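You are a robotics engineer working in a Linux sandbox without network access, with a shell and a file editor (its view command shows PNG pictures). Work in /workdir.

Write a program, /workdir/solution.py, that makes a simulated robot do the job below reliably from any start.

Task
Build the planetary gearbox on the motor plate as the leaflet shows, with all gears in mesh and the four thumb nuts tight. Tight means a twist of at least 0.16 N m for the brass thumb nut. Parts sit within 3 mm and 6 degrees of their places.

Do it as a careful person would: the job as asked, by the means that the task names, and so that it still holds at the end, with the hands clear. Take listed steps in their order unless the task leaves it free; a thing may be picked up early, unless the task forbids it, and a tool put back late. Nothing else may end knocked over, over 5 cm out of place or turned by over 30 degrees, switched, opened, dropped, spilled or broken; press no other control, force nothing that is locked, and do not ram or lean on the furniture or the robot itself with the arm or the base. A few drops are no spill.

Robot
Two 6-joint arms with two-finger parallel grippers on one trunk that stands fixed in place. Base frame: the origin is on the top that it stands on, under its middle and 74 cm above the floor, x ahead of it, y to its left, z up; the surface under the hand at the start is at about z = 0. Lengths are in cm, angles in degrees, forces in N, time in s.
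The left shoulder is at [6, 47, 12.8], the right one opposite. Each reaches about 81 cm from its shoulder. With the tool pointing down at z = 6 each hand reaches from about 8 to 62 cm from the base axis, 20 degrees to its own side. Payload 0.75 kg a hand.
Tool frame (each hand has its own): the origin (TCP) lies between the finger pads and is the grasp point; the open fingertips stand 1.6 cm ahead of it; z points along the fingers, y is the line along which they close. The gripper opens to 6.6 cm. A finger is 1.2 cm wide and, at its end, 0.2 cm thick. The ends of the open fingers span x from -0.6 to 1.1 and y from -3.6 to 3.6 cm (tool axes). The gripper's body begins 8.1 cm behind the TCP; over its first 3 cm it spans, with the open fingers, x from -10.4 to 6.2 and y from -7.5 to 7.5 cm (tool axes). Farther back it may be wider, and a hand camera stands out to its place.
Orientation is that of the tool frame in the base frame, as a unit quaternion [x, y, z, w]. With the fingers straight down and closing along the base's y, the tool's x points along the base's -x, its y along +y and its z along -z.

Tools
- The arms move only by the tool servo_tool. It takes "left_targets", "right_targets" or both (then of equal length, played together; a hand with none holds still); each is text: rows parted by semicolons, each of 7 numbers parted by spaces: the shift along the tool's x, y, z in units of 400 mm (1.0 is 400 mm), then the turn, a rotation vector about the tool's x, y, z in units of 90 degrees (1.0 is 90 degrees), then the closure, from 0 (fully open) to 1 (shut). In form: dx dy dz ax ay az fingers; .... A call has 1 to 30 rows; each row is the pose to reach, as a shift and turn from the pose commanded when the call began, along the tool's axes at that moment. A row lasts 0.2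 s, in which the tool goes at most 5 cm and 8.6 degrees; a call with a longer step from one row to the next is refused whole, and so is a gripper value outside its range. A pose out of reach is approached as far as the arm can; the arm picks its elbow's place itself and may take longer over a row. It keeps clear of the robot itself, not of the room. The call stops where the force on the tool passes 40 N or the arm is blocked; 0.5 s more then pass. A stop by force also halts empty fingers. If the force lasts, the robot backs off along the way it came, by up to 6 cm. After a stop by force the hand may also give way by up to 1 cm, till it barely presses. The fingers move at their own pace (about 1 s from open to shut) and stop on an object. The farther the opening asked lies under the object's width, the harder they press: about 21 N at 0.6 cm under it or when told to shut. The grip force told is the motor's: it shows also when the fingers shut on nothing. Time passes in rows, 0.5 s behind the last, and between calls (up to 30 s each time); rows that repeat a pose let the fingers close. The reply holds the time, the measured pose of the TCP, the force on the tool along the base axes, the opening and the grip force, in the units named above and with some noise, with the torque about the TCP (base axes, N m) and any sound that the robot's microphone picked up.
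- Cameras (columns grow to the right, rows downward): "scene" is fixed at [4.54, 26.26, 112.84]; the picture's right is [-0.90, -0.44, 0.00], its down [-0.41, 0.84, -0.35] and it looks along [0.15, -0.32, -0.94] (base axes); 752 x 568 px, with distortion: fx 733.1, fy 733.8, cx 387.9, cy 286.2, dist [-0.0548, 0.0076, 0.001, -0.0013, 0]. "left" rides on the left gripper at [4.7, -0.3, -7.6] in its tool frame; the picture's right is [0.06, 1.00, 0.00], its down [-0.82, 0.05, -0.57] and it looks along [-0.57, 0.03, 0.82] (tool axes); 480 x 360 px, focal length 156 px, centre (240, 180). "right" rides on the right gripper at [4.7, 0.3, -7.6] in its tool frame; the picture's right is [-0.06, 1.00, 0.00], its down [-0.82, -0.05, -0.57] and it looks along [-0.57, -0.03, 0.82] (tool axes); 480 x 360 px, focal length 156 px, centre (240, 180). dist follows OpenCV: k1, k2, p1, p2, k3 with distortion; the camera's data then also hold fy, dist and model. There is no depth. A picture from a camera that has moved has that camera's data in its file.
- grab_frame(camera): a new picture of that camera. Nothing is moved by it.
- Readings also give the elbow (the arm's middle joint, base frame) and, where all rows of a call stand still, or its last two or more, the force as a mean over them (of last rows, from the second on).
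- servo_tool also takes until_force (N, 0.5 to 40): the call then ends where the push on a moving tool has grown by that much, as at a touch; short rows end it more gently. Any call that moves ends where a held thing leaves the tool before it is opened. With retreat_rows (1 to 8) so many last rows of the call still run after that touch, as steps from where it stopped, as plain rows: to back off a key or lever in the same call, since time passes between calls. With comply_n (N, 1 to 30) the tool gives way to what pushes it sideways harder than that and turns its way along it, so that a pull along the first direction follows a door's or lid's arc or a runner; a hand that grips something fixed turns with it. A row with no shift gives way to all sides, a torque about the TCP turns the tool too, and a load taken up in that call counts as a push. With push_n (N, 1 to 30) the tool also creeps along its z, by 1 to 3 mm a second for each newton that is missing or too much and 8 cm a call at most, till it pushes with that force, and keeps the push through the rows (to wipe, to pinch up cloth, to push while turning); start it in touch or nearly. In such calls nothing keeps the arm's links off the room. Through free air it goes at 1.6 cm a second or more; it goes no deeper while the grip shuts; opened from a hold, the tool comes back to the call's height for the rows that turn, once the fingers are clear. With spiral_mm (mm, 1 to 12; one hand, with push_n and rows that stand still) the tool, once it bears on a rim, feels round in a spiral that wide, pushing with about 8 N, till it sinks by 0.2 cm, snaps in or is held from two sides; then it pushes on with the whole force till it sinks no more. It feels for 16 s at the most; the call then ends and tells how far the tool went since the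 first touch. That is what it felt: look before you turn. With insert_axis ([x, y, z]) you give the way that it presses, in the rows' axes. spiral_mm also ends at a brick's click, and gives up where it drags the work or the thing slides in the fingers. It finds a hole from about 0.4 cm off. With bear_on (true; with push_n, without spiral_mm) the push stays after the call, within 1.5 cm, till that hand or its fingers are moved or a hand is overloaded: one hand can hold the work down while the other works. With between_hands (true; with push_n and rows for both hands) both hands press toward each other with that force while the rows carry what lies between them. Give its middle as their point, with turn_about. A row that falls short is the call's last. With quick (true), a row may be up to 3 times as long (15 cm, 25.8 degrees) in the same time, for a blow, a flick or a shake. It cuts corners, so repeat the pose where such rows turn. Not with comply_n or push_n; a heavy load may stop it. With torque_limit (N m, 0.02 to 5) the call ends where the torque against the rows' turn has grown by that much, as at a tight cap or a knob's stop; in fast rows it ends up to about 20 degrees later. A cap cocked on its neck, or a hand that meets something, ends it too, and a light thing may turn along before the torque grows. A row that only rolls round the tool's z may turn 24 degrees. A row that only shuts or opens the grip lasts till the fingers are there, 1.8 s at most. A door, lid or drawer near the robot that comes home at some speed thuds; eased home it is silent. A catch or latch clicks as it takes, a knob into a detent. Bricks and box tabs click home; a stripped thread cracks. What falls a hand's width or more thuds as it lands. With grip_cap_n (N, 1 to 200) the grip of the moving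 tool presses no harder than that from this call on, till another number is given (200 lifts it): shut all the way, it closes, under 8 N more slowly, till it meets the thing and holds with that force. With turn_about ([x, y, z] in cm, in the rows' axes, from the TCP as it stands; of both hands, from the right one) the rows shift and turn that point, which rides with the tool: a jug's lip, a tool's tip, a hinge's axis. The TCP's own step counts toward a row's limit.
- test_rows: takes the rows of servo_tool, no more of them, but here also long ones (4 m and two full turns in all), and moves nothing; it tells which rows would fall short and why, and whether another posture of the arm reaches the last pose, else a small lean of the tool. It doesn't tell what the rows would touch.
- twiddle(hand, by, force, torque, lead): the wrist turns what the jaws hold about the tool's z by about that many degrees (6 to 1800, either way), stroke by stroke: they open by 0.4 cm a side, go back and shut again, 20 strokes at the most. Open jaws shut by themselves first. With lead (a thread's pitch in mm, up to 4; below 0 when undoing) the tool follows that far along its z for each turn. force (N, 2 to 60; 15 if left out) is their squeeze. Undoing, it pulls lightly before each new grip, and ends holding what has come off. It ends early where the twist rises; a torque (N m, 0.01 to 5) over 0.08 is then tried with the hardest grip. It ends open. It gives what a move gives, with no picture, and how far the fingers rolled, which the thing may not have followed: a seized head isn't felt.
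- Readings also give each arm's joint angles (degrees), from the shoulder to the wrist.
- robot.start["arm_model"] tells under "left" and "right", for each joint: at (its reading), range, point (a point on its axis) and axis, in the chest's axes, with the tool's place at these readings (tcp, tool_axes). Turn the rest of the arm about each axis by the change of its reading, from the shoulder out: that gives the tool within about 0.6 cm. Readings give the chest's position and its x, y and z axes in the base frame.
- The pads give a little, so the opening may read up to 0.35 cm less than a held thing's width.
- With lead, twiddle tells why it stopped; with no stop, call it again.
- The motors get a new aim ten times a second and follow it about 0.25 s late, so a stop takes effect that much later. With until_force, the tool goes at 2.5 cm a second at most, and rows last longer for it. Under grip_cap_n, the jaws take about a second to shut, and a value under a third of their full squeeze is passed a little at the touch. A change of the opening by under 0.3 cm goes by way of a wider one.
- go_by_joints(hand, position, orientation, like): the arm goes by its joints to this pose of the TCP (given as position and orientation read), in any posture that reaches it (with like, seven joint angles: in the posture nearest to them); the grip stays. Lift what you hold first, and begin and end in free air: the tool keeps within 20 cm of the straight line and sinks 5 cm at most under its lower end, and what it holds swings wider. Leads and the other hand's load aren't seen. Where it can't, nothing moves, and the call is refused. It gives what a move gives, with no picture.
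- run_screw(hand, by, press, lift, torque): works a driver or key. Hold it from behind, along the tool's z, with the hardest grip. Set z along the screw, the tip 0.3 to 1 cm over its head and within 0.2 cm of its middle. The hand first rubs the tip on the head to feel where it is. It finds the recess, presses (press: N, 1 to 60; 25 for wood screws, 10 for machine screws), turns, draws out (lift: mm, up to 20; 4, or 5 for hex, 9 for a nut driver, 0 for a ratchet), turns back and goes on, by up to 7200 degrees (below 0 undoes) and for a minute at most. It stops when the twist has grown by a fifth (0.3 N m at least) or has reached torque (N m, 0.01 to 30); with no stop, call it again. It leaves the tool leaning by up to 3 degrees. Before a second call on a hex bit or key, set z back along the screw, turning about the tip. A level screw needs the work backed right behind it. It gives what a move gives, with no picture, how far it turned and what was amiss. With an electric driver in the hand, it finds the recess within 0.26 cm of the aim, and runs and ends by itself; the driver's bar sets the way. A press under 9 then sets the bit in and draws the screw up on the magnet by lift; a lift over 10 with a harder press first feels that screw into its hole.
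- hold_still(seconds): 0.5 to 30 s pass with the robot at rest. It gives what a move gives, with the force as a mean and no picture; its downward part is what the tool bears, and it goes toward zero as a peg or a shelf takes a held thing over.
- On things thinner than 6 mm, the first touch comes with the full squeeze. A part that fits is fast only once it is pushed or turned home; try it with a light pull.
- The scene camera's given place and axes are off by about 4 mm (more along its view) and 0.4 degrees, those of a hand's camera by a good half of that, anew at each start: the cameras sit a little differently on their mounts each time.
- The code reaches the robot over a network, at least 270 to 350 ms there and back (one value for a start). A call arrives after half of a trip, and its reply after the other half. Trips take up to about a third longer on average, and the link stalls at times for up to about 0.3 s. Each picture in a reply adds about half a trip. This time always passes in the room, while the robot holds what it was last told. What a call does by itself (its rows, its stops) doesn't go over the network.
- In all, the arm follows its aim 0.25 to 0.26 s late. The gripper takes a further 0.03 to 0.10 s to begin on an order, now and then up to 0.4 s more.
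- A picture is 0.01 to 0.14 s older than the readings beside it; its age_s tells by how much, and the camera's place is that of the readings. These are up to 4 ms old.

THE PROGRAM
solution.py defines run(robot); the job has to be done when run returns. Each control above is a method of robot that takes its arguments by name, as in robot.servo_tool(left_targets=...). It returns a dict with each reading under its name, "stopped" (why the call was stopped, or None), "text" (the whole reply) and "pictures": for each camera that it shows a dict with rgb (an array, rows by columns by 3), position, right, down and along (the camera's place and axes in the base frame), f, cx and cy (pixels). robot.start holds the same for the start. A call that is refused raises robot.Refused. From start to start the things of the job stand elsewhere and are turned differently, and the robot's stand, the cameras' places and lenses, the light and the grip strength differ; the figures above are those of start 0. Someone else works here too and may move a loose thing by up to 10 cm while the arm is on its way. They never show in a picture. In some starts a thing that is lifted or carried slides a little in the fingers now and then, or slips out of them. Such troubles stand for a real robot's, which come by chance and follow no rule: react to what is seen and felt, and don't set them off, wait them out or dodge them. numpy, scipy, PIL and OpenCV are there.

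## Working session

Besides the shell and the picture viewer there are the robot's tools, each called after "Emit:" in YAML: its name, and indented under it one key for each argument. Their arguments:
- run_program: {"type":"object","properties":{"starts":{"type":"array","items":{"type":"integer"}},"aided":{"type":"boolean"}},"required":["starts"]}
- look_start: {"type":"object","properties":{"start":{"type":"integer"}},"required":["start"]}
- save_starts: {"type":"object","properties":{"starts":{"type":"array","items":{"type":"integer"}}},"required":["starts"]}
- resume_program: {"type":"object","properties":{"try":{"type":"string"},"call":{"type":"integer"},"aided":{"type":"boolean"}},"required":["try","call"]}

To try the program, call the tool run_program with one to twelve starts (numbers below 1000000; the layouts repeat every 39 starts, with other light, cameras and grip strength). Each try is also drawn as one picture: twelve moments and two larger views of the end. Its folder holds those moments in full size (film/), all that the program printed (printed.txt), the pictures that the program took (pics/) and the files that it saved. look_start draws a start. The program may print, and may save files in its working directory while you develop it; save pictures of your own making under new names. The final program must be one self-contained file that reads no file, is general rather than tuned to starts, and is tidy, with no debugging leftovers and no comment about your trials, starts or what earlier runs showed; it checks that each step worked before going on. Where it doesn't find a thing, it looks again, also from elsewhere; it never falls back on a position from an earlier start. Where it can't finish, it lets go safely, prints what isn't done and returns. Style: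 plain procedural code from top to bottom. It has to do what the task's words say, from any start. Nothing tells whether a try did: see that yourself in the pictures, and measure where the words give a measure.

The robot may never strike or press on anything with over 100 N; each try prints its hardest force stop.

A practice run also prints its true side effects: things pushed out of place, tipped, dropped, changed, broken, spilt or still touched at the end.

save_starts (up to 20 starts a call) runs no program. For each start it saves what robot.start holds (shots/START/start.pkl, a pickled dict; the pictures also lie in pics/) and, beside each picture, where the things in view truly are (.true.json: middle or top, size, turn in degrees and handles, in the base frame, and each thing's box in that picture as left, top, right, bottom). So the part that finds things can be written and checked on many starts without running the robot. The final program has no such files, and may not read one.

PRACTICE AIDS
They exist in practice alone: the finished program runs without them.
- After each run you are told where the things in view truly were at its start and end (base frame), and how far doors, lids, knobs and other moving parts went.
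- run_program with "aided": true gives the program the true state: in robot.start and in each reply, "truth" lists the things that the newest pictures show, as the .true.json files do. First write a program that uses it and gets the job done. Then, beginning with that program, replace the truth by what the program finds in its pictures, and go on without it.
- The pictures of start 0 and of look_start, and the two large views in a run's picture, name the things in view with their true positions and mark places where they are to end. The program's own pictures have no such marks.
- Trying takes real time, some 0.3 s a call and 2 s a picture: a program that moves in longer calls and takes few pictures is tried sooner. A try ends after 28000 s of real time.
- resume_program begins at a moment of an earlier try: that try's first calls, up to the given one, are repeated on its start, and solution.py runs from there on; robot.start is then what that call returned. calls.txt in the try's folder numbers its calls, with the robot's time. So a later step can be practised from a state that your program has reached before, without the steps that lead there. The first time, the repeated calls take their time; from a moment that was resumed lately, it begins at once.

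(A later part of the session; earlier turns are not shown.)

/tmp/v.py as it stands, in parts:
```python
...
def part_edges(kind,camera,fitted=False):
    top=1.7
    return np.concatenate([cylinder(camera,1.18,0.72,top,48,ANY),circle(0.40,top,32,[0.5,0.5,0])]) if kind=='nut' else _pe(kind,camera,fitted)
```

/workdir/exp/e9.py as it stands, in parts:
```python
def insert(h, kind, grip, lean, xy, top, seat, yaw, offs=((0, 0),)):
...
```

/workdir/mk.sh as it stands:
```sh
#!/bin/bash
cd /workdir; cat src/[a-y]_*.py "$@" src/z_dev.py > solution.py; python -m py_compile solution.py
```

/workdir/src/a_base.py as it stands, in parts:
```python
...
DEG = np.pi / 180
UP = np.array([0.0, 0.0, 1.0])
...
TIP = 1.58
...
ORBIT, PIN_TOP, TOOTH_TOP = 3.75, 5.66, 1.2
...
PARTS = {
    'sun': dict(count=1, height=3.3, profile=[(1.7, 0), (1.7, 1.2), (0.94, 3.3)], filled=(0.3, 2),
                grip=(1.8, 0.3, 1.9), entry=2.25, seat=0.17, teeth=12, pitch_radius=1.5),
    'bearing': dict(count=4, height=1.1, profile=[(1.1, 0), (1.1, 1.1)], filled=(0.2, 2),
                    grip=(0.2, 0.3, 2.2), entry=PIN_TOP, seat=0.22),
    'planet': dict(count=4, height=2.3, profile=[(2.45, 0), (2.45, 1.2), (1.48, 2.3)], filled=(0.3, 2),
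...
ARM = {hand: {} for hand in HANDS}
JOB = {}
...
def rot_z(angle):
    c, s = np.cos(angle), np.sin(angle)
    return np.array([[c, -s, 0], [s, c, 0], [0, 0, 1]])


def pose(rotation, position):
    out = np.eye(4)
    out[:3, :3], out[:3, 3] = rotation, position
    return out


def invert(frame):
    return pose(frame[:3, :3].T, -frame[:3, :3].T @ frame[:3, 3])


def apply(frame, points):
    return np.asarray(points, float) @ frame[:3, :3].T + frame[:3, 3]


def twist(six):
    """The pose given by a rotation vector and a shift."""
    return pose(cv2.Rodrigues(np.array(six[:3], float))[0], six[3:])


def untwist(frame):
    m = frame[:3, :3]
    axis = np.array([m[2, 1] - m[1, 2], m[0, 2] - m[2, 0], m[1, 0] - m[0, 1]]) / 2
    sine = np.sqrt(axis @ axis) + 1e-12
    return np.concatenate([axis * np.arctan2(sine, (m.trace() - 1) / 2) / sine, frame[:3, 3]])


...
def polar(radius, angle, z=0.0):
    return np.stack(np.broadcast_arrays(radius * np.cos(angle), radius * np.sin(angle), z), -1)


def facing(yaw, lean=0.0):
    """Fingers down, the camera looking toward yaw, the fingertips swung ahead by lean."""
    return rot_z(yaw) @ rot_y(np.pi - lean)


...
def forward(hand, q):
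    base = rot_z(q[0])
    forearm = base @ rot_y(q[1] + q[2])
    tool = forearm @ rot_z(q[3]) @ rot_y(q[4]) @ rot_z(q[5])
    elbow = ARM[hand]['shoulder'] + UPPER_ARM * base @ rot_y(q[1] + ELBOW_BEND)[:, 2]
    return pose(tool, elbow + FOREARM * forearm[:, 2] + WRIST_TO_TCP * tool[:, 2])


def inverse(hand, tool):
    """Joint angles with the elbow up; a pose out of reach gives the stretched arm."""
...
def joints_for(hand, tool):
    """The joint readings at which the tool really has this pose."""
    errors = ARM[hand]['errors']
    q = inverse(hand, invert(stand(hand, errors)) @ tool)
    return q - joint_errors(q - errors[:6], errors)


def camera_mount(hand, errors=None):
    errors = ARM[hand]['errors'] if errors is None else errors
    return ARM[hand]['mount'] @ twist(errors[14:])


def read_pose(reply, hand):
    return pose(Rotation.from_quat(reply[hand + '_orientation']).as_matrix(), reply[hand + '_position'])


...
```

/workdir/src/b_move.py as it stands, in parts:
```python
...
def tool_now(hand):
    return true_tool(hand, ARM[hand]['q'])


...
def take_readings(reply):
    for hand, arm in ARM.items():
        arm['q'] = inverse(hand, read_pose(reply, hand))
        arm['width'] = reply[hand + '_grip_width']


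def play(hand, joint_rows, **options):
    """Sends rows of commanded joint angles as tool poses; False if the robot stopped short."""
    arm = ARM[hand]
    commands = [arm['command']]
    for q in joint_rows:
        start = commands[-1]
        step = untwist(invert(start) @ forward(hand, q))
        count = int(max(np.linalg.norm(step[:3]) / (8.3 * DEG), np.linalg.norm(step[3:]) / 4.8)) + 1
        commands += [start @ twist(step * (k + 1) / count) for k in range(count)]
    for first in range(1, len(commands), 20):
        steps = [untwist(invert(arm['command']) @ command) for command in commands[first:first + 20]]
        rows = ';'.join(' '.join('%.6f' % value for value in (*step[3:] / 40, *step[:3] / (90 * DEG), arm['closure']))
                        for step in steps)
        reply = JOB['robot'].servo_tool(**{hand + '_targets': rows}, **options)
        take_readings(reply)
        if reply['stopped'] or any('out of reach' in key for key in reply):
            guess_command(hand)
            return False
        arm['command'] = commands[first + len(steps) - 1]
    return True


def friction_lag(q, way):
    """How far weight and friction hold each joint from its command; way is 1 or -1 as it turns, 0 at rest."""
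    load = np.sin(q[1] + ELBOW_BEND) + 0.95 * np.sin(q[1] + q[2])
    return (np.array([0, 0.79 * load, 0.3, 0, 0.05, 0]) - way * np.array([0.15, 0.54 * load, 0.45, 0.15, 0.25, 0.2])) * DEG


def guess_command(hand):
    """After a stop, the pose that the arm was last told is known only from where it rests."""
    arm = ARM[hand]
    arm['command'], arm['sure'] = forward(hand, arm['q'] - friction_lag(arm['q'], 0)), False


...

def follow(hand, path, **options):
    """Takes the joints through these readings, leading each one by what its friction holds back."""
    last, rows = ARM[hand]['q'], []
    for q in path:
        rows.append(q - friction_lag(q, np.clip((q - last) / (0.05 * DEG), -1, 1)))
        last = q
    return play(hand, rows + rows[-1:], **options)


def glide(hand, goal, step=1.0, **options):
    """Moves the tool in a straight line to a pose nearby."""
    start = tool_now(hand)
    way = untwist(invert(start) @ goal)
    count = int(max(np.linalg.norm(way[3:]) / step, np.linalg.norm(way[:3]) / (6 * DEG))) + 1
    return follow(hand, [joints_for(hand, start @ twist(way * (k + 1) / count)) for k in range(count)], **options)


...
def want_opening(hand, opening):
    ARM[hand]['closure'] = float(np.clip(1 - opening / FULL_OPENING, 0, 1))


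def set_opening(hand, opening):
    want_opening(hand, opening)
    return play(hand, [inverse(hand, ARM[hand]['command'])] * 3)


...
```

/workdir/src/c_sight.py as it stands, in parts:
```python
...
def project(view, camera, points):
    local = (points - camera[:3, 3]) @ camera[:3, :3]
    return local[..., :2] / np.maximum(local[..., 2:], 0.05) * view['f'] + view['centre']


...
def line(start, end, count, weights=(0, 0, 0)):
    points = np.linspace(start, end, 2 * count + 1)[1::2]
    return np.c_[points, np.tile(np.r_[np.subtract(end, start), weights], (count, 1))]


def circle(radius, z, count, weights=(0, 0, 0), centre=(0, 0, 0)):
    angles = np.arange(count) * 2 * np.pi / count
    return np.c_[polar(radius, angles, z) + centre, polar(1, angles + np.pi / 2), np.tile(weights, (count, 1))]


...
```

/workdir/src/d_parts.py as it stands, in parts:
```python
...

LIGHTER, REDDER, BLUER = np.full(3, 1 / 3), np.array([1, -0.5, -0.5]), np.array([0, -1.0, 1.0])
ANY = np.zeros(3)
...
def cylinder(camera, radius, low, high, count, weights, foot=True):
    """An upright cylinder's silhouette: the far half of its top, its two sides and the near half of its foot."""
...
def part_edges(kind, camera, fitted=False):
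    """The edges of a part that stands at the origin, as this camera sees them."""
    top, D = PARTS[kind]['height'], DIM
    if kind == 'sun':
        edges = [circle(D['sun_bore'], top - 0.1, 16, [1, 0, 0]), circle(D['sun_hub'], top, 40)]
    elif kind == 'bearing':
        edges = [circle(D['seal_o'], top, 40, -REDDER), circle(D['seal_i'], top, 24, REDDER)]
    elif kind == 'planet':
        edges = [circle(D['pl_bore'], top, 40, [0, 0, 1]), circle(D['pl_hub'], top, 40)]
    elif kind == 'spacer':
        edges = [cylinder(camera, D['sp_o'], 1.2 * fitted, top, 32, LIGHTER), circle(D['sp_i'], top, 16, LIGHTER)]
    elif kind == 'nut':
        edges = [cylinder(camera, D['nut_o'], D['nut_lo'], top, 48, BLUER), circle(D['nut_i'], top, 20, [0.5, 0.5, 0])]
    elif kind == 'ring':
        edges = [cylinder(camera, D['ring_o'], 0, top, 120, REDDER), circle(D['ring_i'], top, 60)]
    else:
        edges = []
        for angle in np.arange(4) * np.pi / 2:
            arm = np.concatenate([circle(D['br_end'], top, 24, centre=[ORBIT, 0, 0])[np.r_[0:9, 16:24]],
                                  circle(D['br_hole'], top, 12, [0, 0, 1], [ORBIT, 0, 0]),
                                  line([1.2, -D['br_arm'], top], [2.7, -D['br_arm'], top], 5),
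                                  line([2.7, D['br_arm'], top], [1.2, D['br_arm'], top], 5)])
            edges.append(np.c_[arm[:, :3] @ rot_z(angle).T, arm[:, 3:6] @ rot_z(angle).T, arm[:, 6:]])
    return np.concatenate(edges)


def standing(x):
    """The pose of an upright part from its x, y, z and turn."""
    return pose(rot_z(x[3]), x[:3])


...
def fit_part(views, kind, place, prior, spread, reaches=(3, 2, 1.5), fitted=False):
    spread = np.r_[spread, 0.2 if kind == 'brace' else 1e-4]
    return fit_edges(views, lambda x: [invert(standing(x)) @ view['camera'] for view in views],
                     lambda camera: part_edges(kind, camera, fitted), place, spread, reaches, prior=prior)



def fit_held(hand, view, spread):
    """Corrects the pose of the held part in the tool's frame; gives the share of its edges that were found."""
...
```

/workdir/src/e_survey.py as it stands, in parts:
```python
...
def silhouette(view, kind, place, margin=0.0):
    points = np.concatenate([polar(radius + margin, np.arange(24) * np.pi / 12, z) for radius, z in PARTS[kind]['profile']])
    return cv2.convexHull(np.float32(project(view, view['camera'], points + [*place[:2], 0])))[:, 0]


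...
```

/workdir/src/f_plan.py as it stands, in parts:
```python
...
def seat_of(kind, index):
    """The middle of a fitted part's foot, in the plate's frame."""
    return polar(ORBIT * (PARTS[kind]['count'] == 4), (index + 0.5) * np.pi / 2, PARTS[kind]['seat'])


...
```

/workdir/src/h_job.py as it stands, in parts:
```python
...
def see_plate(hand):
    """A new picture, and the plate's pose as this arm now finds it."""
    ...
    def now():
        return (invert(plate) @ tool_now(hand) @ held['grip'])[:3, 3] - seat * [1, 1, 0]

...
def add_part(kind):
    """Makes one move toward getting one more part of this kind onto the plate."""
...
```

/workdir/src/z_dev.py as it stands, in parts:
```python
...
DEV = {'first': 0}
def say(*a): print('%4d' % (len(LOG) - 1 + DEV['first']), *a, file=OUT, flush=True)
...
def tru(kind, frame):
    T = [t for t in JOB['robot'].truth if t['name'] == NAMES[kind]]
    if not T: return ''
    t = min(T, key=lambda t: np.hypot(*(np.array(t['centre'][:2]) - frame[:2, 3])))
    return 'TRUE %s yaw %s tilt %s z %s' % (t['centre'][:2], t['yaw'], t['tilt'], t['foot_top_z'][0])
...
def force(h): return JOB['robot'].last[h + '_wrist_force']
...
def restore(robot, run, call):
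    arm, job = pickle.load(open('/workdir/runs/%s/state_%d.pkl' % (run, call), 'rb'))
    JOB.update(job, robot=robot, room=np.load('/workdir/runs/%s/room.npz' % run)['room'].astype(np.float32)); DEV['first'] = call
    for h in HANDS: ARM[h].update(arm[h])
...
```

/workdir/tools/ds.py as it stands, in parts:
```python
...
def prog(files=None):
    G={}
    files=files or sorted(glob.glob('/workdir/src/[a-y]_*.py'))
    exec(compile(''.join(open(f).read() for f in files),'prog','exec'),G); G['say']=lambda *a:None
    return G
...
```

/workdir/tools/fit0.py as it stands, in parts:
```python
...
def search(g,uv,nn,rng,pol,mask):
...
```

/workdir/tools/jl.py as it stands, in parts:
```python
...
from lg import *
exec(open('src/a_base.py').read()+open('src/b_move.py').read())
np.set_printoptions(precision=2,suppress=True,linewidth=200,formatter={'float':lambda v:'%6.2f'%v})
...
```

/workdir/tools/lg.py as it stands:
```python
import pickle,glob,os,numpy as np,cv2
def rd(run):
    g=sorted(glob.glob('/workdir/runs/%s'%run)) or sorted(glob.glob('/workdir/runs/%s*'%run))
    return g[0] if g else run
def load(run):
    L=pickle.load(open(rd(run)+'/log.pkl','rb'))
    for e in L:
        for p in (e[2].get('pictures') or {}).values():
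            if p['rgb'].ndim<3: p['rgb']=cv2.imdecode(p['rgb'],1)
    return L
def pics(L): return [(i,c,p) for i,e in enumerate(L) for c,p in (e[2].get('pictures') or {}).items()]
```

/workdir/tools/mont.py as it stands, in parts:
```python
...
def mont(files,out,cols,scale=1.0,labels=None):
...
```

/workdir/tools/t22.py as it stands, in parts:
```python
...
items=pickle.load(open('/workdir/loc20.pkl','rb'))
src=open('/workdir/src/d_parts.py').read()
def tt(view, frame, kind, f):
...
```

```bash
cd /workdir; python - <<'E'
s=open('src/b_move.py').read()
a=s.index('def play('); b=s.index('def friction_lag')
s=s[:a]+'''def send(hand, steps, **options):
    """One call of the servo with rows of turn and shift; gives why the robot stopped short, or None."""
    arm = ARM[hand]
    rows = ';'.join(' '.join('%.6f' % value for value in (*step[3:] / 40, *step[:3] / (90 * DEG), arm['closure']))
                    for step in steps)
    reply = JOB['robot'].servo_tool(**{hand + '_targets': rows}, **options)
    take_readings(reply)
    stop = reply['stopped'] or next((key for key in reply if 'out of reach' in key), None)
    if stop:
        guess_command(hand)
    else:
        arm['command'] = arm['command'] @ twist(steps[-1])
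    return stop


def play(hand, joint_rows):
    """Sends rows of commanded joint angles as tool poses; False if the robot stopped short."""
    commands = [ARM[hand]['command']]
    for q in joint_rows:
        start = commands[-1]
        step = untwist(invert(start) @ forward(hand, q))
        count = int(max(np.linalg.norm(step[:3]) / (8.3 * DEG), np.linalg.norm(step[3:]) / 4.8)) + 1
        commands += [start @ twist(step * (k + 1) / count) for k in range(count)]
    return not any(send(hand, [untwist(invert(ARM[hand]['command']) @ command) for command in commands[first:first + 20]])
                   for first in range(1, len(commands), 20))


def roll(hand, angle, pace, **options):
    """Turns the last joint alone to this angle; gives why it stopped short, or None."""
    by = angle - inverse(hand, ARM[hand]['command'])[5]
    return send(hand, np.linspace(0, [0, 0, by, 0, 0, 0], int(abs(by) / pace) + 2)[1:], **options)


'''+s[b:]
s=s.replace("def follow(hand, path, **options):","def follow(hand, path):").replace("rows + rows[-1:], **options)","rows + rows[-1:])").replace("def glide(hand, goal, step=1.0, **options):","def glide(hand, goal, step=1.0):").replace("for k in range(count)], **options)","for k in range(count)])")
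open('src/b_move.py','w').write(s)
s=open('src/d_parts.py').read()
s=s.replace("""[cylinder(camera, D['nut_o'], D['nut_lo'], top, 48, BLUER), circle(D['nut_i'], top, 20, [0.5, 0.5, 0])]""","""[cylinder(camera, 1.16, 0.72, top, 32, weights) for weights in (BLUER, ANY)] + [circle(0.41, top, 32, [0.5, 0.5, 0])]""")
open('src/d_parts.py','w').write(s)
E
python tools/t21.py nut
cat > exp/nut1.py <<'E'

def screw_down(hand, now):
    arm = ARM[hand]
    def rep(tag):
        r = JOB['robot'].last
        say('   ', tag, now(), 'q6 %.1f' % (arm['q'][5] / DEG), 'tz %.2f' % (np.array(r[hand + '_wrist_torque']) @ read_pose(r, hand)[:3, 2]), force(hand), arm['width'], r[hand + '_grasp_force'])
    turned = 0
    for k in range(12):
        start = arm['q'][5]
        stop = roll(hand, 160 * DEG, 12 * DEG, torque_limit=0.25)
        turned += arm['q'][5] - start
        rep('stroke %d %.0f' % (k, turned / DEG))
        set_opening(hand, 3.2)
        rep('open')
        roll(hand, -160 * DEG, 23 * DEG)
        rep('back')
        view, plate = see_plate(hand)
        vv = dict(view, camera=invert(plate) @ view['camera'])
        place = np.r_[seat_of('nut', DEV['index']), 0] + [0, 0, max(0.74 - turned / 2 / np.pi * 0.125, 0), 0]
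        fit = fit_part([vv], 'nut', place, place, [0.05, 0.05, 0.5], (5, 3, 2, 1.5), True)
        t = invert(plate) @ view['tool']
        say('   nut z %.2f expect %.2f share %.2f' % (fit['x'][2], place[2], fit['share']), 'nut in tool', apply(invert(t), place[:3]), tru('nut', plate @ standing(place)))
        if stop and DEV.get('stop'): break
        DEV['stop'] = stop
        set_opening(hand, 0)
        rep('shut')
    DEV['stop'] = None
    return True
_fit_on = fit_on
def fit_on(hand, index, turn):
    DEV['index'] = index
    return _fit_on(hand, index, turn)
def main(robot):
    restore(robot, '020_start0', 344)
    add_part('nut')
E
./mk.sh exp/nut1.py
```

```text
nut hover 40 old [0.49 0.55 0.64] new [0.71 0.72 0.76 0.76] med 0.87 dxy [0.12 0.14] false [0.17 0.19 0.2 ] [518.   6.]
nut close 40 old [0.31 0.41 0.49] new [0.67 0.75 0.75 0.76] med 0.82 dxy [0.05 0.07] false [0.24 0.24 0.27] [367.  15.]
```

Emit:
resume_program:
  try: "020_start0"
  call: 344
  aided: true

```text
start 0: the program ran to its end; ended at 677 s after 29 calls; force stops 0; side effects: none; picture: runs/021_start0/film.png
truly, at the start (base frame, cm): sun gear middle [7.6, -20.9, 1.7], turned -109.0 degrees; planet bearing middle [49.7, -0.5, 0.6], turned -67.0 degrees; planet gear middle [16.9, 4.8, 1.2], turned -68.0 degrees; pin spacer middle [30.1, -26.7, 1.3], turned -9.0 degrees; planet bearing middle [44.4, -1.0, 0.6], turned 26.0 degrees; planet gear middle [40.8, 7.0, 1.2], turned -8.0 degrees; pin spacer middle [22.3, -1.1, 1.3], turned 153.0 degrees; planet bearing middle [58.1, -35.8, 0.6], turned -2.0 degrees; planet gear middle [32.0, -37.7, 1.2], turned -160.0 degrees; pin spacer middle [20.0, -15.5, 1.3], turned -156.0 degrees; planet bearing middle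 [49.0, -33.0, 0.6], turned -15.0 degrees; planet gear middle [49.1, -19.0, 1.2], turned -79.0 degrees; pin spacer middle [9.8, -12.2, 1.3], turned 152.0 degrees; ring gear middle [29.0, 16.6, 1.2], turned -91.0 degrees; cross brace middle [45.0, 18.4, 0.5], turned -42.0 degrees; brass thumb nut middle [21.1, -5.3, 0.9], turned -71.0 degrees
truly, at the end (base frame, cm): sun gear middle [33.5, -5.0, 7.6], turned -105.0 degrees; planet gear middle [36.1, -2.4, 7.1], turned -84.0 degrees; planet gear middle [30.8, -2.3, 7.1], turned 46.0 degrees; planet gear middle [30.9, -7.6, 7.1], turned -126.0 degrees; pin spacer middle [36.1, -7.7, 8.4], turned -166.0 degrees; planet gear middle [36.1, -7.6, 7.1], turned 4.0 degrees; ring gear middle [33.4, -5.1, 7.0], turned -45.0 degrees; cross brace middle [33.6, -5.0, 10.2], turned -135.0 degrees; brass thumb nut middle [21.1, -5.3, 0.9], turned -71.0 degrees; brass thumb nut middle [50.3, 4.8, 0.9], turned -111.0 degrees; brass thumb nut middle [41.4, 30.1, 0.9], turned 87.0 degrees; brass thumb nut middle [30.8, -2.3, 12.1], turned -95.0 degrees; clamp nut middle [27.0, -59.0, 8.4], turned -90.0 degrees; burnt stepper driver middle [23.5, -49.5, 1.2], turned -76.0 degrees; fan guard middle [27.0, -67.0, 6.2], turned -90.0 degrees; cooling fan middle [27.0, -67.0, 5.9], turned -90.0 degrees
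```

```bash
cd /workdir; cut -c1-200 runs/021_start0/trace.txt | tail -40
```

```text
 344 t 611.3
 344 MOVE nut [13.18 24.49] left (0, 0) 1 0.4 TRUE [21.1, -5.3] yaw -71.0 tilt 0 z 0.0
 346    locate [13.17 24.77  0.02] 282.6 0.77 120 120 by [-0.    0.28  0.02]
 348    locate [13.21 24.81  0.01] 282.6 0.82 120 120 by [ 0.03  0.04 -0.01]
 348    miss [-0.02 -0.1   0.02]
 351    held [-0.15  0.46 -0.    0.   -0.01  0.02] 0.79 2.4
 353    plate [-0.04  0.   -0.08 -0.01 -0.    0.02] 3 0.94 80
 353    held [-0.4   0.22 -0.    0.    0.01 -0.02] 0.59 2.4
 355    plate [-0.01  0.07  0.   -0.03  0.02  0.02] 3 0.9 79
 355    held [ 0.12  0.38 -0.   -0.   -0.01  0.01] 0.83 2.4
 355    above [0.17 0.03 6.19] [ 0.17  0.84 -0.1 ] TRUE [21.1, -5.3] yaw -71.0 tilt 0 z 0.0
 356    worked [ 0.01 -0.01  5.79] [1.1, -1.6, 13.9]
 357     stroke 0 165 [-0.02  0.08  5.67] q6 159.5 tz -0.04 [-1.6, 3.5, 10.5] 2.35 21.3
 358     open [ 0.06 -0.1   5.38] q6 160.0 tz -0.02 [-0.1, -0.4, 1.3] 3.15 0.0
 359     back [ 0.   -0.08  4.31] q6 -159.5 tz -0.01 [2.6, -4.5, 0.7] 3.15 0.1
 360    plate [ 0.03 -0.04  0.04 -0.01 -0.   -0.  ] 1 0.65 17
 360    nut z 5.69 expect 5.60 share 0.72 nut in tool [ 0.   -0.02  0.91] TRUE [21.1, -5.3] yaw -71.0 tilt 0 z 0.0
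 361     shut [ 0.   -0.07  4.24] q6 -160.2 tz 0.01 [-1.2, 4.0, -4.2] 2.14 20.9
 362 !! servo_tool stopped in row 24 (left hand): the torque grew by the amount asked; the commanded pose is now the measured one {}
 362     stroke 1 429 [0.15 0.16 4.22] q6 103.9 tz 0.14 [2.9, -5.6, 6.0] 2.18 21.2
 363     open [0.14 0.23 4.27] q6 102.7 tz -0.02 [0.3, 0.7, 2.8] 3.09 0.0
 364     back [-0.04  0.02  4.34] q6 -160.9 tz -0.02 [1.8, -2.3, -0.5] 3.16 0.0
 365    plate [-0.02 -0.03  0.03 -0.02  0.01  0.03] 1 0.85 13
 365    nut z 5.59 expect 5.51 share 0.69 nut in tool [ 0.14 -0.    1.01] TRUE [21.1, -5.3] yaw -71.0 tilt 0 z 0.0
 366     shut [0.02 0.06 4.25] q6 -161.4 tz 0.00 [-2.0, 2.2, 1.2] 2.18 20.9
 367 !! servo_tool stopped in row 23 (left hand): the torque grew by the amount asked; the commanded pose is now the measured one {}
 367     stroke 2 683 [0.06 0.14 4.22] q6 92.5 tz 0.17 [3.4, -6.0, 6.3] 2.19 21.3
 368     open [0.01 0.19 4.27] q6 90.9 tz -0.01 [1.6, -3.8, 5.2] 3.13 0.2
 369     back [-0.13 -0.11  4.19] q6 -161.1 tz -0.00 [3.1, -7.0, 5.5] 3.18 0.0
 370    plate [ 0.02 -0.06  0.04 -0.02 -0.    0.  ] 1 0.75 16
 370    nut z 5.45 expect 5.42 share 0.70 nut in tool [-0.03 -0.16  1.08] TRUE [21.1, -5.3] yaw -71.0 tilt 0 z 0.0
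 373    plate [ 0.02 -0.02  0.02 -0.02 -0.01  0.01] 2 0.63 43
 373    seated [0.01 0.01 0.59] 0.76 TRUE [21.1, -5.3] yaw -71.0 tilt 0 z 0.0
```

```bash
cd /workdir; cat > exp/nut2.py <<'E'

def screw_down(hand, now):
    arm = ARM[hand]
    def rep(tag):
        r = JOB['robot'].last
        t = apply(invert(DEV['plate']) @ tool_now(hand), [0, 0, 0]) - seat_of('nut', DEV['index']) * [1, 1, 0] - UP * (0.7 + TIP)
        say('   ', tag, t, 'q6 %.1f' % (arm['q'][5] / DEG), 'tz %.2f' % (np.array(r[hand + '_wrist_torque']) @ read_pose(r, hand)[:3, 2]), force(hand), arm['width'], r[hand + '_grasp_force'])
    turned, trim, stops = 0, np.zeros(6), 0
    for k in range(12):
        start = arm['q'][5]
        stop = roll(hand, 160 * DEG, 12 * DEG, torque_limit=0.25)
        turned += arm['q'][5] - start
        stops = stops + 1 if stop else 0
        rep('stroke %d %.0f' % (k, turned / DEG))
        height = max(PIN_TOP - turned / 2 / np.pi * 0.125, 4.92)
        goal = joints_for(hand, DEV['plate'] @ pose(facing(0), seat_of('nut', DEV['index']) * [1, 1, 0] + UP * (height + 0.7 + TIP)))
        goal[5] = arm['q'][5]
        want_opening(hand, 3.2)
        play(hand, [goal - friction_lag(goal, 0) + trim] * 3)
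        rep('open %.2f' % height)
        if stops == 3: break
        roll(hand, -160 * DEG, 23 * DEG)
        rep('back')
        goal[5] = arm['q'][5]
        trim += 0.6 * (goal - arm['q'])
        want_opening(hand, 0)
        play(hand, [goal - friction_lag(goal, 0) + trim] * 3)
    return True
_fit_on, _see = fit_on, see_plate
def see_plate(hand):
    v, p = _see(hand); DEV['plate'] = p; return v, p
def fit_on(hand, index, turn):
    DEV['index'] = index
    return _fit_on(hand, index, turn)
def main(robot):
    restore(robot, '020_start0', 344)
    add_part('nut')
E
./mk.sh exp/nut2.py
```

```text
(no output)
```

Emit:
resume_program:
  try: "020_start0"
  call: 344
  aided: true

```text
start 0: the program ran to its end; ended at 746 s after 53 calls; force stops 0; side effects: none; picture: runs/022_start0/film.png
truly, at the start (base frame, cm): sun gear middle [7.6, -20.9, 1.7], turned -109.0 degrees; planet bearing middle [49.7, -0.5, 0.6], turned -67.0 degrees; planet gear middle [16.9, 4.8, 1.2], turned -68.0 degrees; pin spacer middle [30.1, -26.7, 1.3], turned -9.0 degrees; planet bearing middle [44.4, -1.0, 0.6], turned 26.0 degrees; planet gear middle [40.8, 7.0, 1.2], turned -8.0 degrees; pin spacer middle [22.3, -1.1, 1.3], turned 153.0 degrees; planet bearing middle [58.1, -35.8, 0.6], turned -2.0 degrees; planet gear middle [32.0, -37.7, 1.2], turned -160.0 degrees; pin spacer middle [20.0, -15.5, 1.3], turned -156.0 degrees; planet bearing middle [49.0, -33.0, 0.6], turned -15.0 degrees; planet gear middle [49.1, -19.0, 1.2], turned -79.0 degrees; pin spacer middle [9.8, -12.2, 1.3], turned 152.0 degrees; ring gear middle [29.0, 16.6, 1.2], turned -91.0 degrees; cross brace middle [45.0, 18.4, 0.5], turned -42.0 degrees; brass thumb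 nut middle [21.1, -5.3, 0.9], turned -71.0 degrees
truly, at the end (base frame, cm): sun gear middle [33.5, -5.0, 7.6], turned -105.0 degrees; planet gear middle [36.1, -2.4, 7.1], turned -84.0 degrees; planet gear middle [30.8, -2.3, 7.1], turned 46.0 degrees; planet gear middle [30.9, -7.6, 7.1], turned -126.0 degrees; pin spacer middle [36.2, -7.7, 8.4], turned -166.0 degrees; planet gear middle [36.1, -7.6, 7.1], turned 4.0 degrees; pin spacer middle [30.8, -2.4, 8.4], turned 128.0 degrees; ring gear middle [33.4, -5.1, 7.0], turned -45.0 degrees; cross brace middle [33.5, -5.0, 10.2], turned -135.0 degrees; brass thumb nut middle [21.1, -5.3, 0.9], turned -71.0 degrees; brass thumb nut middle [50.3, 4.8, 0.9], turned -111.0 degrees; brass thumb nut middle [41.4, 30.1, 0.9], turned 87.0 degrees; brass thumb nut middle [30.8, -2.3, 11.5], turned -128.0 degrees; clamp nut middle [27.0, -59.0, 8.4], turned -90.0 degrees; burnt stepper driver middle [23.5, -49.5, 1.2], turned -76.0 degrees; fan guard middle [27.0, -67.0, 6.2], turned -90.0 degrees
```

```bash
cd /workdir; awk '/worked/{f=1} f' runs/022_start0/trace.txt | cut -c1-130
```

```text
 356    worked [ 0.08 -0.1   5.65] [0.4, -2.7, 13.1]
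 357     stroke 0 165 [-0.1   0.06  5.7 ] q6 159.4 tz -0.03 [-3.3, 6.2, 7.1] 2.35 21.6
 358     open 5.60 [ 0.   -0.04  5.04] q6 159.6 tz -0.01 [4.7, -9.2, 2.0] 3.25 0.2
 359     back [-0.04  0.07  5.04] q6 -159.5 tz 0.02 [3.3, -6.1, 0.7] 3.25 0.2
 361     stroke 1 484 [-0.02 -0.01  5.26] q6 159.5 tz -0.05 [4.5, -8.2, 1.0] 2.4 21.3
 362     open 5.49 [-0.02 -0.    5.13] q6 159.7 tz 0.01 [4.7, -7.6, 1.3] 3.2 0.1
 363     back [0.03 0.   5.59] q6 -159.7 tz 0.03 [3.6, -6.7, 0.9] 3.2 0.1
 365     stroke 2 804 [-0.02  0.    5.43] q6 159.4 tz -0.02 [0.8, -1.5, -0.3] 2.38 21.1
 366     open 5.38 [-0.02 -0.    5.04] q6 159.7 tz -0.02 [3.8, -7.6, 1.1] 3.18 0.1
 367     back [-0.05  0.03  5.56] q6 -159.6 tz -0.03 [-1.0, 3.7, -0.9] 3.18 0.0
 369     stroke 3 1123 [-0.01  0.    5.54] q6 159.5 tz -0.03 [-0.6, 1.5, 0.1] 2.35 20.4
 370     open 5.27 [ 0.02 -0.09  5.69] q6 159.6 tz -0.00 [-1.3, 2.6, -1.0] 3.15 0.0
 371     back [-0.01 -0.07  5.31] q6 -159.8 tz -0.01 [2.6, -5.5, 1.1] 3.15 0.1
 373     stroke 4 1442 [ 0.05 -0.06  5.13] q6 159.7 tz -0.03 [0.6, -1.9, 0.3] 2.4 21.4
 374     open 5.16 [ 0.05 -0.06  5.14] q6 159.9 tz 0.01 [1.1, -3.3, 1.1] 3.2 0.0
 375     back [ 0.02 -0.01  4.78] q6 -159.6 tz 0.01 [3.6, -7.2, 0.8] 3.2 0.1
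 377     stroke 5 1762 [-0.02 -0.03  4.92] q6 159.7 tz -0.05 [3.6, -8.0, 2.5] 2.35 20.4
 378     open 5.05 [ 0.   -0.04  5.38] q6 159.9 tz -0.05 [-2.2, 2.7, -1.3] 3.25 0.2
 379     back [-0.01  0.03  4.89] q6 -159.6 tz -0.00 [2.0, -6.3, 0.6] 3.25 0.1
 381     stroke 6 2081 [-0.03  0.03  4.9 ] q6 159.5 tz -0.03 [1.4, -2.4, -0.5] 2.4 20.8
 382     open 4.94 [-0.03  0.04  4.97] q6 159.8 tz 0.01 [1.8, -2.5, -0.5] 3.2 0.0
 383     back [-0.02 -0.04  4.72] q6 -159.9 tz -0.03 [4.6, -7.6, 1.6] 3.2 0.1
 385 !! servo_tool stopped in row 12 (left hand): the torque grew by the amount asked; the commanded pose is now the measured one 
 385     stroke 7 2201 [-0.65  0.29  4.79] q6 -40.5 tz 0.20 [0.5, -0.6, 4.8] 2.19 21.2
 386     open 4.92 [ 0.03 -0.14  5.54] q6 -42.0 tz 0.04 [-2.0, 2.8, -1.3] 3.2 0.0
 387     back [ 0.14 -0.13  5.52] q6 -161.4 tz -0.00 [-0.2, 0.3, 0.1] 3.2 0.1
 389 !! servo_tool stopped in row 6 (left hand): the held thing left the tool; the commanded pose is now the measured one {}
 389     stroke 8 2262 [-1.34 -0.92  5.25] q6 -100.4 tz -0.04 [2.5, -4.6, 1.8] 0.0 16.7
 390     open 4.92 [ 0.07 -0.    5.29] q6 -100.5 tz -0.03 [0.9, -3.2, 1.0] 3.2 0.1
 391     back [0.09 0.18 5.25] q6 -159.5 tz 0.00 [-2.4, 2.6, -1.5] 3.2 0.0
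 393 !! servo_tool stopped in row 5 (left hand): the torque grew by the amount asked; the commanded pose is now the measured one {
 393     stroke 9 2295 [0.06 0.06 5.29] q6 -127.2 tz 0.06 [0.8, -0.9, 0.1] 2.38 20.4
 394     open 4.92 [0.01 0.09 5.28] q6 -127.9 tz 0.03 [-0.3, 1.6, -0.4] 3.16 0.1
 397    plate [ 0.03  0.05 -0.05 -0.01 -0.06 -0.01] 2 0.73 56
 397    seated [-0.   -0.05  0.06] 0.81 TRUE [30.8, -2.3] yaw -128.0 tilt 0 z 10.7
```

```bash
cd /workdir; cat > exp/nut3.py <<'E'

def main(robot):
    hand = 'left'
    p0 = np.array(robot.start['left_position']); q0 = robot.start['left_joint angles'][6]
    def go(by, rows=1):
        r = robot.servo_tool(left_targets=';'.join('0 0 0 0 0 %f 1' % (by * min(k + 1, rows) / rows / 90) for k in range(rows + 3)))
        m = read_pose(r, hand)
        return r, np.array(r['left_wrist_torque']) @ m[:3, 2], (np.array(r['left_position']) - p0) @ m[:3, :3]
    total = 0
    for by in [30, 30] + [5] * 26:
        total += by
        r, tz, d = go(by, 1 if by < 10 else 4)
        say(total, 'lag %.1f' % (q0 + total - r['left_joint angles'][6]), 'tz %.2f' % tz, d, r['left_grip_width'], r['left_wrist_force'])
        if r['stopped']: break
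    robot.grab_frame(camera='left')
E
./mk.sh exp/nut3.py
```

```text
(no output)
```

Emit:
resume_program:
  try: "022_start0"
  call: 384
  aided: false

```text
start 0: the program ran to its end; ended at 771 s after 29 calls; force stops 0; side effects: gb nut is still touched; picture: runs/023_start0/film.png
truly, at the start (base frame, cm): sun gear middle [7.6, -20.9, 1.7], turned -109.0 degrees; planet bearing middle [49.7, -0.5, 0.6], turned -67.0 degrees; planet gear middle [16.9, 4.8, 1.2], turned -68.0 degrees; pin spacer middle [30.1, -26.7, 1.3], turned -9.0 degrees; planet bearing middle [44.4, -1.0, 0.6], turned 26.0 degrees; planet gear middle [40.8, 7.0, 1.2], turned -8.0 degrees; pin spacer middle [22.3, -1.1, 1.3], turned 153.0 degrees; planet bearing middle [58.1, -35.8, 0.6], turned -2.0 degrees; planet gear middle [32.0, -37.7, 1.2], turned -160.0 degrees; pin spacer middle [20.0, -15.5, 1.3], turned -156.0 degrees; planet bearing middle [49.0, -33.0, 0.6], turned -15.0 degrees; planet gear middle [49.1, -19.0, 1.2], turned -79.0 degrees; pin spacer middle [9.8, -12.2, 1.3], turned 152.0 degrees; ring gear middle [29.0, 16.6, 1.2], turned -91.0 degrees; cross brace middle [45.0, 18.4, 0.5], turned -42.0 degrees; brass thumb nut middle [21.1, -5.3, 0.9], turned -71.0 degrees
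truly, at the end (base frame, cm): planet gear middle [36.1, -2.4, 7.1], turned -84.0 degrees; pin spacer middle [30.8, -7.6, 8.4], turned 21.0 degrees; planet gear middle [30.8, -2.3, 7.1], turned 46.0 degrees; pin spacer middle [36.1, -2.4, 8.4], turned 40.0 degrees; planet gear middle [30.9, -7.6, 7.1], turned -126.0 degrees; ring gear middle [33.4, -5.1, 7.0], turned -45.0 degrees; cross brace middle [33.5, -5.0, 10.2], turned -135.0 degrees; brass thumb nut middle [21.1, -5.3, 0.9], turned -71.0 degrees; brass thumb nut middle [50.3, 4.8, 0.9], turned -111.0 degrees; brass thumb nut middle [41.4, 30.1, 0.9], turned 87.0 degrees; brass thumb nut middle [30.8, -2.3, 11.5], turned -134.0 degrees; clamp nut middle [27.0, -59.0, 8.4], turned -90.0 degrees; burnt stepper driver middle [23.5, -49.5, 1.2], turned -76.0 degrees; fan guard middle [27.0, -67.0, 6.2], turned -90.0 degrees; cooling fan middle [27.0, -67.0, 5.9], turned -90.0 degrees; fan deck middle [27.0, -67.0, 4.8], turned -90.0 degrees
```

```bash
cd /workdir; cut -c1-130 runs/023_start0/trace.txt
```

```text
   1 30 lag 59.8 tz -0.03 [-0.   -0.01 -0.  ] 2.4 [2.7, -5.6, -2.4]
   2 60 lag 119.5 tz -0.09 [-0.02 -0.01  0.01] 2.4 [1.0, -2.6, -3.7]
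   3 65 lag 129.6 tz -0.04 [-0.05 -0.01 -0.02] 2.36 [4.0, -6.6, -0.6]
   4 70 lag 139.1 tz -0.09 [-0.09 -0.   -0.06] 2.35 [1.3, -4.2, -3.6]
   5 75 lag 148.9 tz -0.13 [-0.09  0.   -0.08] 2.35 [-1.0, 0.4, -6.3]
   6 80 lag 158.7 tz -0.19 [-0.1  -0.   -0.09] 2.35 [0.1, -2.2, -4.4]
   7 85 lag 168.3 tz -0.25 [-0.11 -0.01 -0.09] 2.35 [-1.0, -1.5, -4.2]
   8 90 lag 178.1 tz -0.30 [-0.11 -0.01 -0.1 ] 2.35 [5.0, -9.4, -0.8]
   9 95 lag 187.6 tz -0.29 [-0.15 -0.02 -0.09] 2.36 [4.0, -9.1, -0.4]
  10 100 lag 197.5 tz -0.37 [-0.15 -0.01 -0.09] 2.36 [5.4, -9.8, -0.2]
  11 105 lag 208.4 tz -0.18 [-0.09 -0.01 -0.09] 2.4 [2.7, -6.3, -0.5]
  12 110 lag 218.6 tz -0.17 [-0.05 -0.01 -0.1 ] 2.4 [0.6, -1.0, -4.0]
  13 115 lag 229.1 tz -0.07 [ 0.02  0.   -0.1 ] 2.4 [-0.1, 0.4, -3.6]
  14 120 lag 239.4 tz -0.07 [ 0.07  0.01 -0.2 ] 2.35 [0.6, -1.4, 0.1]
  15 125 lag 249.0 tz -0.13 [ 0.1   0.   -0.25] 2.35 [-2.8, 3.9, -11.0]
  16 130 lag 258.3 tz -0.22 [ 0.13 -0.01 -0.3 ] 2.35 [-3.2, 5.5, -10.1]
  17 135 lag 268.2 tz -0.30 [ 0.15 -0.01 -0.33] 2.36 [-0.7, 0.4, -2.3]
  18 140 lag 278.7 tz -0.17 [ 0.27 -0.01 -0.34] 2.36 [-0.8, 1.4, -2.6]
  19 145 lag 289.1 tz -0.14 [ 0.38 -0.01 -0.36] 2.33 [-6.0, 11.5, -11.2]
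  20 150 lag 298.1 tz -0.25 [ 0.43  0.03 -0.34] 2.31 [-6.4, 11.7, -7.3]
  21 155 lag 309.7 tz -0.01 [ 0.46  0.01 -0.34] 2.35 [-1.5, 1.9, 2.4]
  22 160 lag 319.2 tz -0.12 [ 0.37 -0.02 -0.38] 2.33 [-1.2, 2.7, 3.3]
  23 165 lag 328.2 tz -0.27 [ 0.3  -0.03 -0.38] 2.35 [-3.4, 6.8, -3.6]
  24 170 lag 338.3 tz -0.31 [ 0.21 -0.01 -0.37] 2.4 [1.0, -0.8, 4.0]
  25 175 lag 348.8 tz -0.20 [ 0.32  0.02 -0.39] 2.35 [-6.2, 11.2, -9.7]
  26 180 lag 358.1 tz -0.28 [ 0.39  0.01 -0.39] 2.31 [-1.6, 2.5, 1.3]
  27 185 lag 369.1 tz -0.09 [ 0.43  0.   -0.39] 2.35 [-4.9, 7.8, -6.1]
  28 190 lag 378.9 tz -0.14 [ 0.34 -0.02 -0.42] 2.35 [-7.0, 13.3, -8.5]
```

```bash
cd /workdir; cat > tools/t23.py <<'E'
import sys; sys.path.insert(0,'/workdir/tools')
from ds import *; import loc,types
G=prog(); P=types.SimpleNamespace(**G)
items=pickle.load(open('/workdir/loc20.pkl','rb'))
R={}; done={}; grip=set()
P.JOB['wood']={h:np.array([1.5,1.28,1]) for h in P.HANDS}
for it in items:
    if it['what']!='seated': continue
    kind=it['kind']; import re
    idx=int(re.search(r'\) (\d) ',it['move']).group(1)); d=done.setdefault((it['run'],kind),[]); d.append(idx)
    v,rgb=loc.view(P,it); G['look']=lambda h:v
    v,plate=P.see_plate(it['hand']); v=dict(v,camera=P.invert(plate)@v['camera'])
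    def go(i,dz=0):
        place=np.r_[P.seat_of(kind,i)-[0,0,dz],45*P.DEG]
        f=P.fit_part([v],kind,place,place,[.05,.05,.5],(5,3,2,1.5),True); return f['share'],f['x'][2]-place[2]
    other=[i for i in range(P.PARTS[kind]['count']) if i not in d]
    R.setdefault(kind,[]).append((*go(idx),*go(idx,.6),*go(idx,1.2),go(other[0])[0] if other else 0,int(it['run'].split('start')[1]),it['call']))
for k,r in R.items():
    r=np.array(r); ok=lambda c:((r[:,c]>.55)&(abs(r[:,c+1])<.35)).sum()
    print(k,len(r),'share',np.sort(r[:,0])[:4],'dz',np.sort(r[:,1])[[0,1,-3,-2,-1]],'pass',ok(0),'pass .6:',ok(2),'pass 1.2:',ok(4),'absent',np.sort(r[:,6])[-3:])
E
python tools/t23.py; python - <<'E'
import pickle,glob
print([max(e[2].get(h+'_grasp_force',0) for e in L for h in('left','right') if e[2].get(h+'_grip_width',0)>1) for L in (pickle.load(open(d+'/log.pkl','rb'))[:120] for d in sorted(glob.glob('/workdir/runs/020_*')))])
E
```

```text
sun 12 share [0.8  0.82 0.86 0.86] dz [-0.11 -0.08  0.04  0.04  0.06] pass 12 pass .6: 0 pass 1.2: 0 absent [0. 0. 0.]
bearing 47 share [0.78 0.81 0.83 0.84] dz [-0.11 -0.08  0.22  0.23  0.24] pass 47 pass .6: 0 pass 1.2: 0 absent [0.09 0.11 0.11]
planet 48 share [0.24 0.47 0.57 0.59] dz [-0.17 -0.12  0.27  0.28  0.41] pass 45 pass .6: 1 pass 1.2: 0 absent [0.33 0.35 0.47]
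ring 11 share [0.75 0.75 0.8  0.82] dz [-0.04 -0.02  0.02  0.03  0.05] pass 11 pass .6: 0 pass 1.2: 0 absent [0. 0. 0.]
spacer 39 share [0.32 0.32 0.33 0.35] dz [-0.52 -0.51  0.01  0.05  0.06] pass 1 pass .6: 1 pass 1.2: 2 absent [0.47 0.62 0.86]
brace 8 share [0.66 0.66 0.67 0.68] dz [-0.04 -0.02  0.01  0.02  0.08] pass 8 pass .6: 0 pass 1.2: 0 absent [0. 0. 0.]
nut 29 share [0.21 0.33 0.46 0.66] dz [-0.2  -0.07  0.71  0.72  0.82] pass 13 pass .6: 0 pass 1.2: 0 absent [0.22 0.25 0.26]
[21.4, 30.0, 33.4, 33.3, 33.6, 32.3, 33.5, 33.7, 33.4, 28.6, 33.5, 33.7]
```

```bash
cd /workdir; cat > tools/t24.py <<'E'
import sys; sys.path.insert(0,'/workdir/tools')
from ds import *; import loc,types,re
G=prog(); P=types.SimpleNamespace(**G)
items=pickle.load(open('/workdir/loc20.pkl','rb'))
P.JOB['wood']={h:np.array([1.5,1.28,1]) for h in P.HANDS}
ims=[];lab=[]
for kind,n in (('spacer',14),('planet',7)):
  sel=[it for it in items if it['what']=='seated' and it['kind']==kind]
  sel=sel[::3] +sel[1:2] if kind=='spacer' else sorted(sel,key=lambda it:it['nums'][3])
  for it in sel[:n]:
    idx=int(re.search(r'\) (\d) ',it['move']).group(1))
    v,rgb=loc.view(P,it); G['look']=lambda h:v
    v,plate=P.see_plate(it['hand']); cam=P.invert(P.standing(np.r_[P.seat_of(kind,idx),0]))@P.invert(plate)@v['camera']
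    ed=P.part_edges(kind,cam,True); px=P.project(v,cam,ed[:,:3]); c=px.mean(0).round().astype(int); R=26
    crop=cv2.getRectSubPix(rgb,(2*R+1,2*R+1),(float(c[0]),float(c[1])))[...,::-1]; S=220/(2*R+1)
    crop=cv2.resize(crop,(220,220),interpolation=cv2.INTER_CUBIC)
    for p in px[::2]: cv2.circle(crop,tuple(((p-c+R+.5)*S-.5).round().astype(int)),1,(255,0,255),-1)
    ims.append(crop); lab.append('%s %d %.2f'%(it['run'][-7:].strip('_sart'),it['call'],it['nums'][3]))
mont(ims,'/workdir/view/a.png',7,1,lab)
E
rm -f view/a.png; python tools/t24.py
```

```text
(no output)
```

View /workdir/view/a.png

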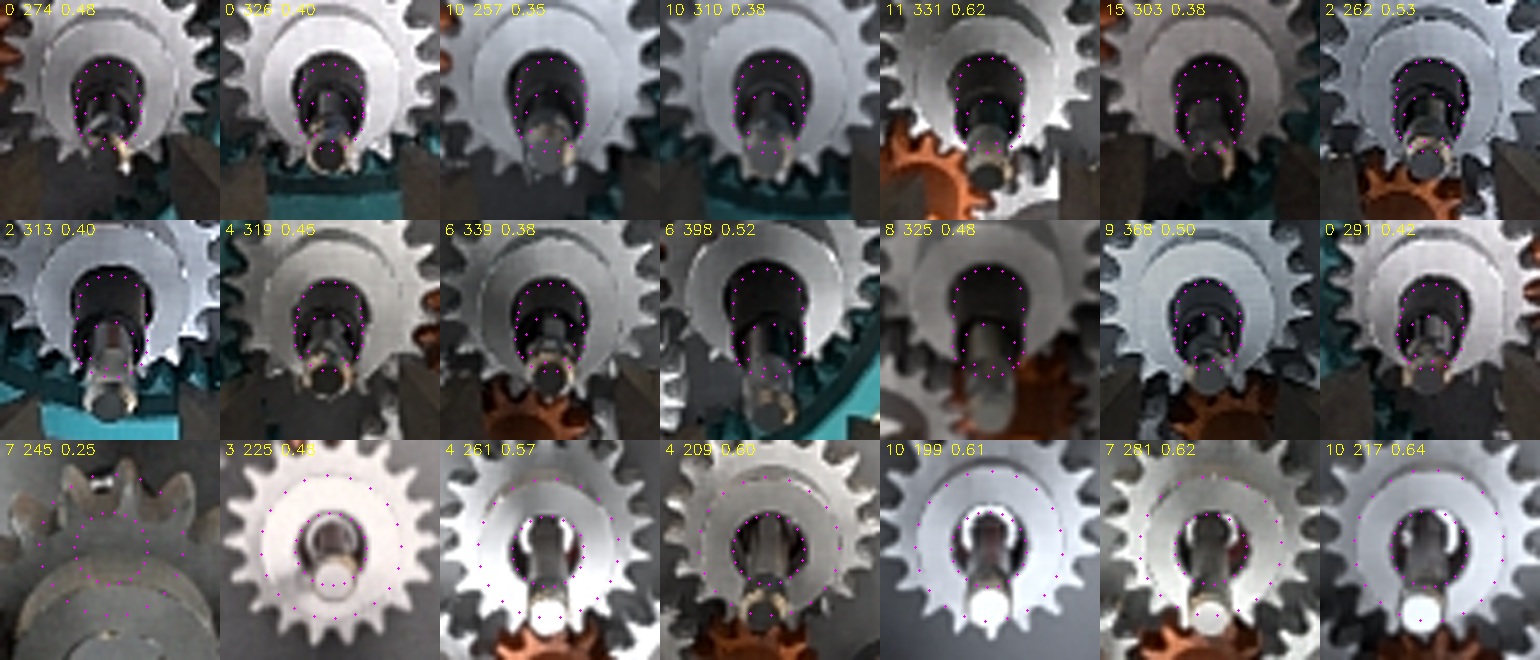

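```bash
cd /workdir; cat > /tmp/new_edges.txt <<'E'
LIGHTER, REDDER, BLUER, ANY = np.full(3, 1 / 3), np.array([1, -0.5, -0.5]), np.array([0, -1.0, 1.0]), np.zeros(3)


def flanks(camera, radius, low, high, count, weights):
    """The two sides of an upright cylinder's silhouette."""
    distance, bearing = np.hypot(*camera[:2, 3]), np.arctan2(camera[1, 3], camera[0, 3])
    half = np.arccos(min(radius / distance, 1))
    return np.concatenate([line(polar(radius, bearing + half, low), polar(radius, bearing + half, high), count, weights),
                           line(polar(radius, bearing - half, high), polar(radius, bearing - half, low), count, weights)])


def cylinder(camera, radius, low, high, count, weights):
    """An upright cylinder's silhouette: the far half of its top, the near half of its foot and its sides."""
    top, foot = circle(radius, high, count, weights), circle(radius, low, count, weights)
    near = top[:, :2] @ camera[:2, 3] > radius ** 2
    sides = [flanks(camera, radius, low, high, 6, weights)] if np.hypot(*camera[:2, 3]) > 1.5 * radius else []
    return np.concatenate([top[~near], foot[near]] + sides)


def part_edges(kind, camera, fitted=False):
    """The edges of a part that stands at the origin, as this camera sees them; a fitted spacer shows only its sides."""
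    top = PARTS[kind]['height']
    if kind == 'sun':
        edges = [circle(0.26, top - 0.1, 16, [1, 0, 0]), circle(0.94, top, 40)]
    elif kind == 'bearing':
        edges = [circle(0.912, top, 40, -REDDER), circle(0.6, top, 24, REDDER)]
    elif kind == 'planet':
        edges = [circle(0.75, top, 40, [0, 0, 1]), circle(1.48, top, 40)]
    elif kind == 'spacer' and fitted:
        edges = [flanks(camera, 0.65, 1.7, top, 12, LIGHTER)]
    elif kind == 'spacer':
        edges = [cylinder(camera, 0.65, 0, top, 32, LIGHTER), circle(0.46, top, 16, LIGHTER)]
    elif kind == 'nut':
        edges = [cylinder(camera, 1.16, 0.72, top, 32, weights) for weights in (BLUER, ANY)] + [circle(0.41, top, 32, [0.5, 0.5, 0])]
    elif kind == 'ring':
        edges = [cylinder(camera, 7.15, 0, top, 120, REDDER), circle(6.3, top, 60)]
    else:
        arm = np.concatenate([circle(1.04, top, 24, centre=[ORBIT, 0, 0])[np.r_[0:9, 16:24]],
                              circle(0.42, top, 12, [0, 0, 1], [ORBIT, 0, 0]),
                              line([1.2, -0.8, top], [2.7, -0.8, top], 5), line([2.7, 0.8, top], [1.2, 0.8, top], 5)])
        edges = [np.c_[arm[:, :3] @ rot_z(angle).T, arm[:, 3:6] @ rot_z(angle).T, arm[:, 6:]] for angle in np.arange(4) * np.pi / 2]
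    return np.concatenate(edges)


E
python - <<'E'
s=open('/workdir/src/d_parts.py').read()
a=s.index('LIGHTER, REDDER'); b=s.index('def standing')
s=s[:a]+open('/tmp/new_edges.txt').read()+s[b:]
open('/workdir/src/d_parts.py','w').write(s)
E
python tools/t23.py | grep spacer
cat > tools/t25.py <<'E'
import sys; sys.path.insert(0,'/workdir/tools')
from ds import *; import loc,types,re,copy
G=prog(); P=types.SimpleNamespace(**G)
items=pickle.load(open('/workdir/loc20.pkl','rb'))
R=[]
for n,it in enumerate(items):
    if it['what']!='held' or (n+1<len(items) and items[n+1]['what']=='seated' and it['kind']!='nut') : continue
    v,rgb=loc.view(P,it); held=P.ARM[it['hand']]['held']=copy.deepcopy(it['arm']['held'])
    R.append((P.fit_held(it['hand'],v,[.2,.1,.2]),it,held,v['f'],v['centre']))
R.sort(key=lambda r:r[0]); ims=[];lab=[]
for k in P.PARTS: print(k,np.percentile([r[0] for r in R if r[1]['kind']==k],[0,3,10,50]))
for sh,it,held,f,c0 in R[:14]:
    v,rgb=loc.view(P,it); cam=P.invert(held['grip'])@P.camera_mount(it['hand'])
    px=P.project(v,cam,P.part_edges(it['kind'],cam)[:,:3]); c=px.mean(0).round().astype(int); Rr=int(np.ptp(px,axis=0).max()*.6)+8
    crop=cv2.getRectSubPix(rgb,(2*Rr+1,2*Rr+1),(float(c[0]),float(c[1])))[...,::-1]; S=220/(2*Rr+1)
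    crop=cv2.resize(crop,(220,220),interpolation=cv2.INTER_CUBIC)
    for p in px[::2]: cv2.circle(crop,tuple(((p-c+Rr+.5)*S-.5).round().astype(int)),1,(255,0,255),-1)
    ims.append(crop); lab.append('%s %d %.2f'%(it['run'][-7:].strip('_sart'),it['call'],sh))
mont(ims,'/workdir/view/a.png',7,1,lab)
E
rm -f view/a.png; python tools/t25.py
```

```text
spacer 39 share [0.25 0.29 0.29 0.33] dz [-0.   -0.    0.01  0.01  0.02] pass 25 pass .6: 26 pass 1.2: 29 absent [0.67 0.67 0.75]
sun [0.26 0.29 0.76 0.89]
bearing [0.64 0.84 0.9  0.96]
planet [0.41 0.56 0.62 0.75]
ring [0.33 0.41 0.55 0.68]
spacer [0.4  0.44 0.56 0.73]
brace [0.53 0.62 0.73 0.87]
nut [0.3  0.34 0.48 0.66]
```

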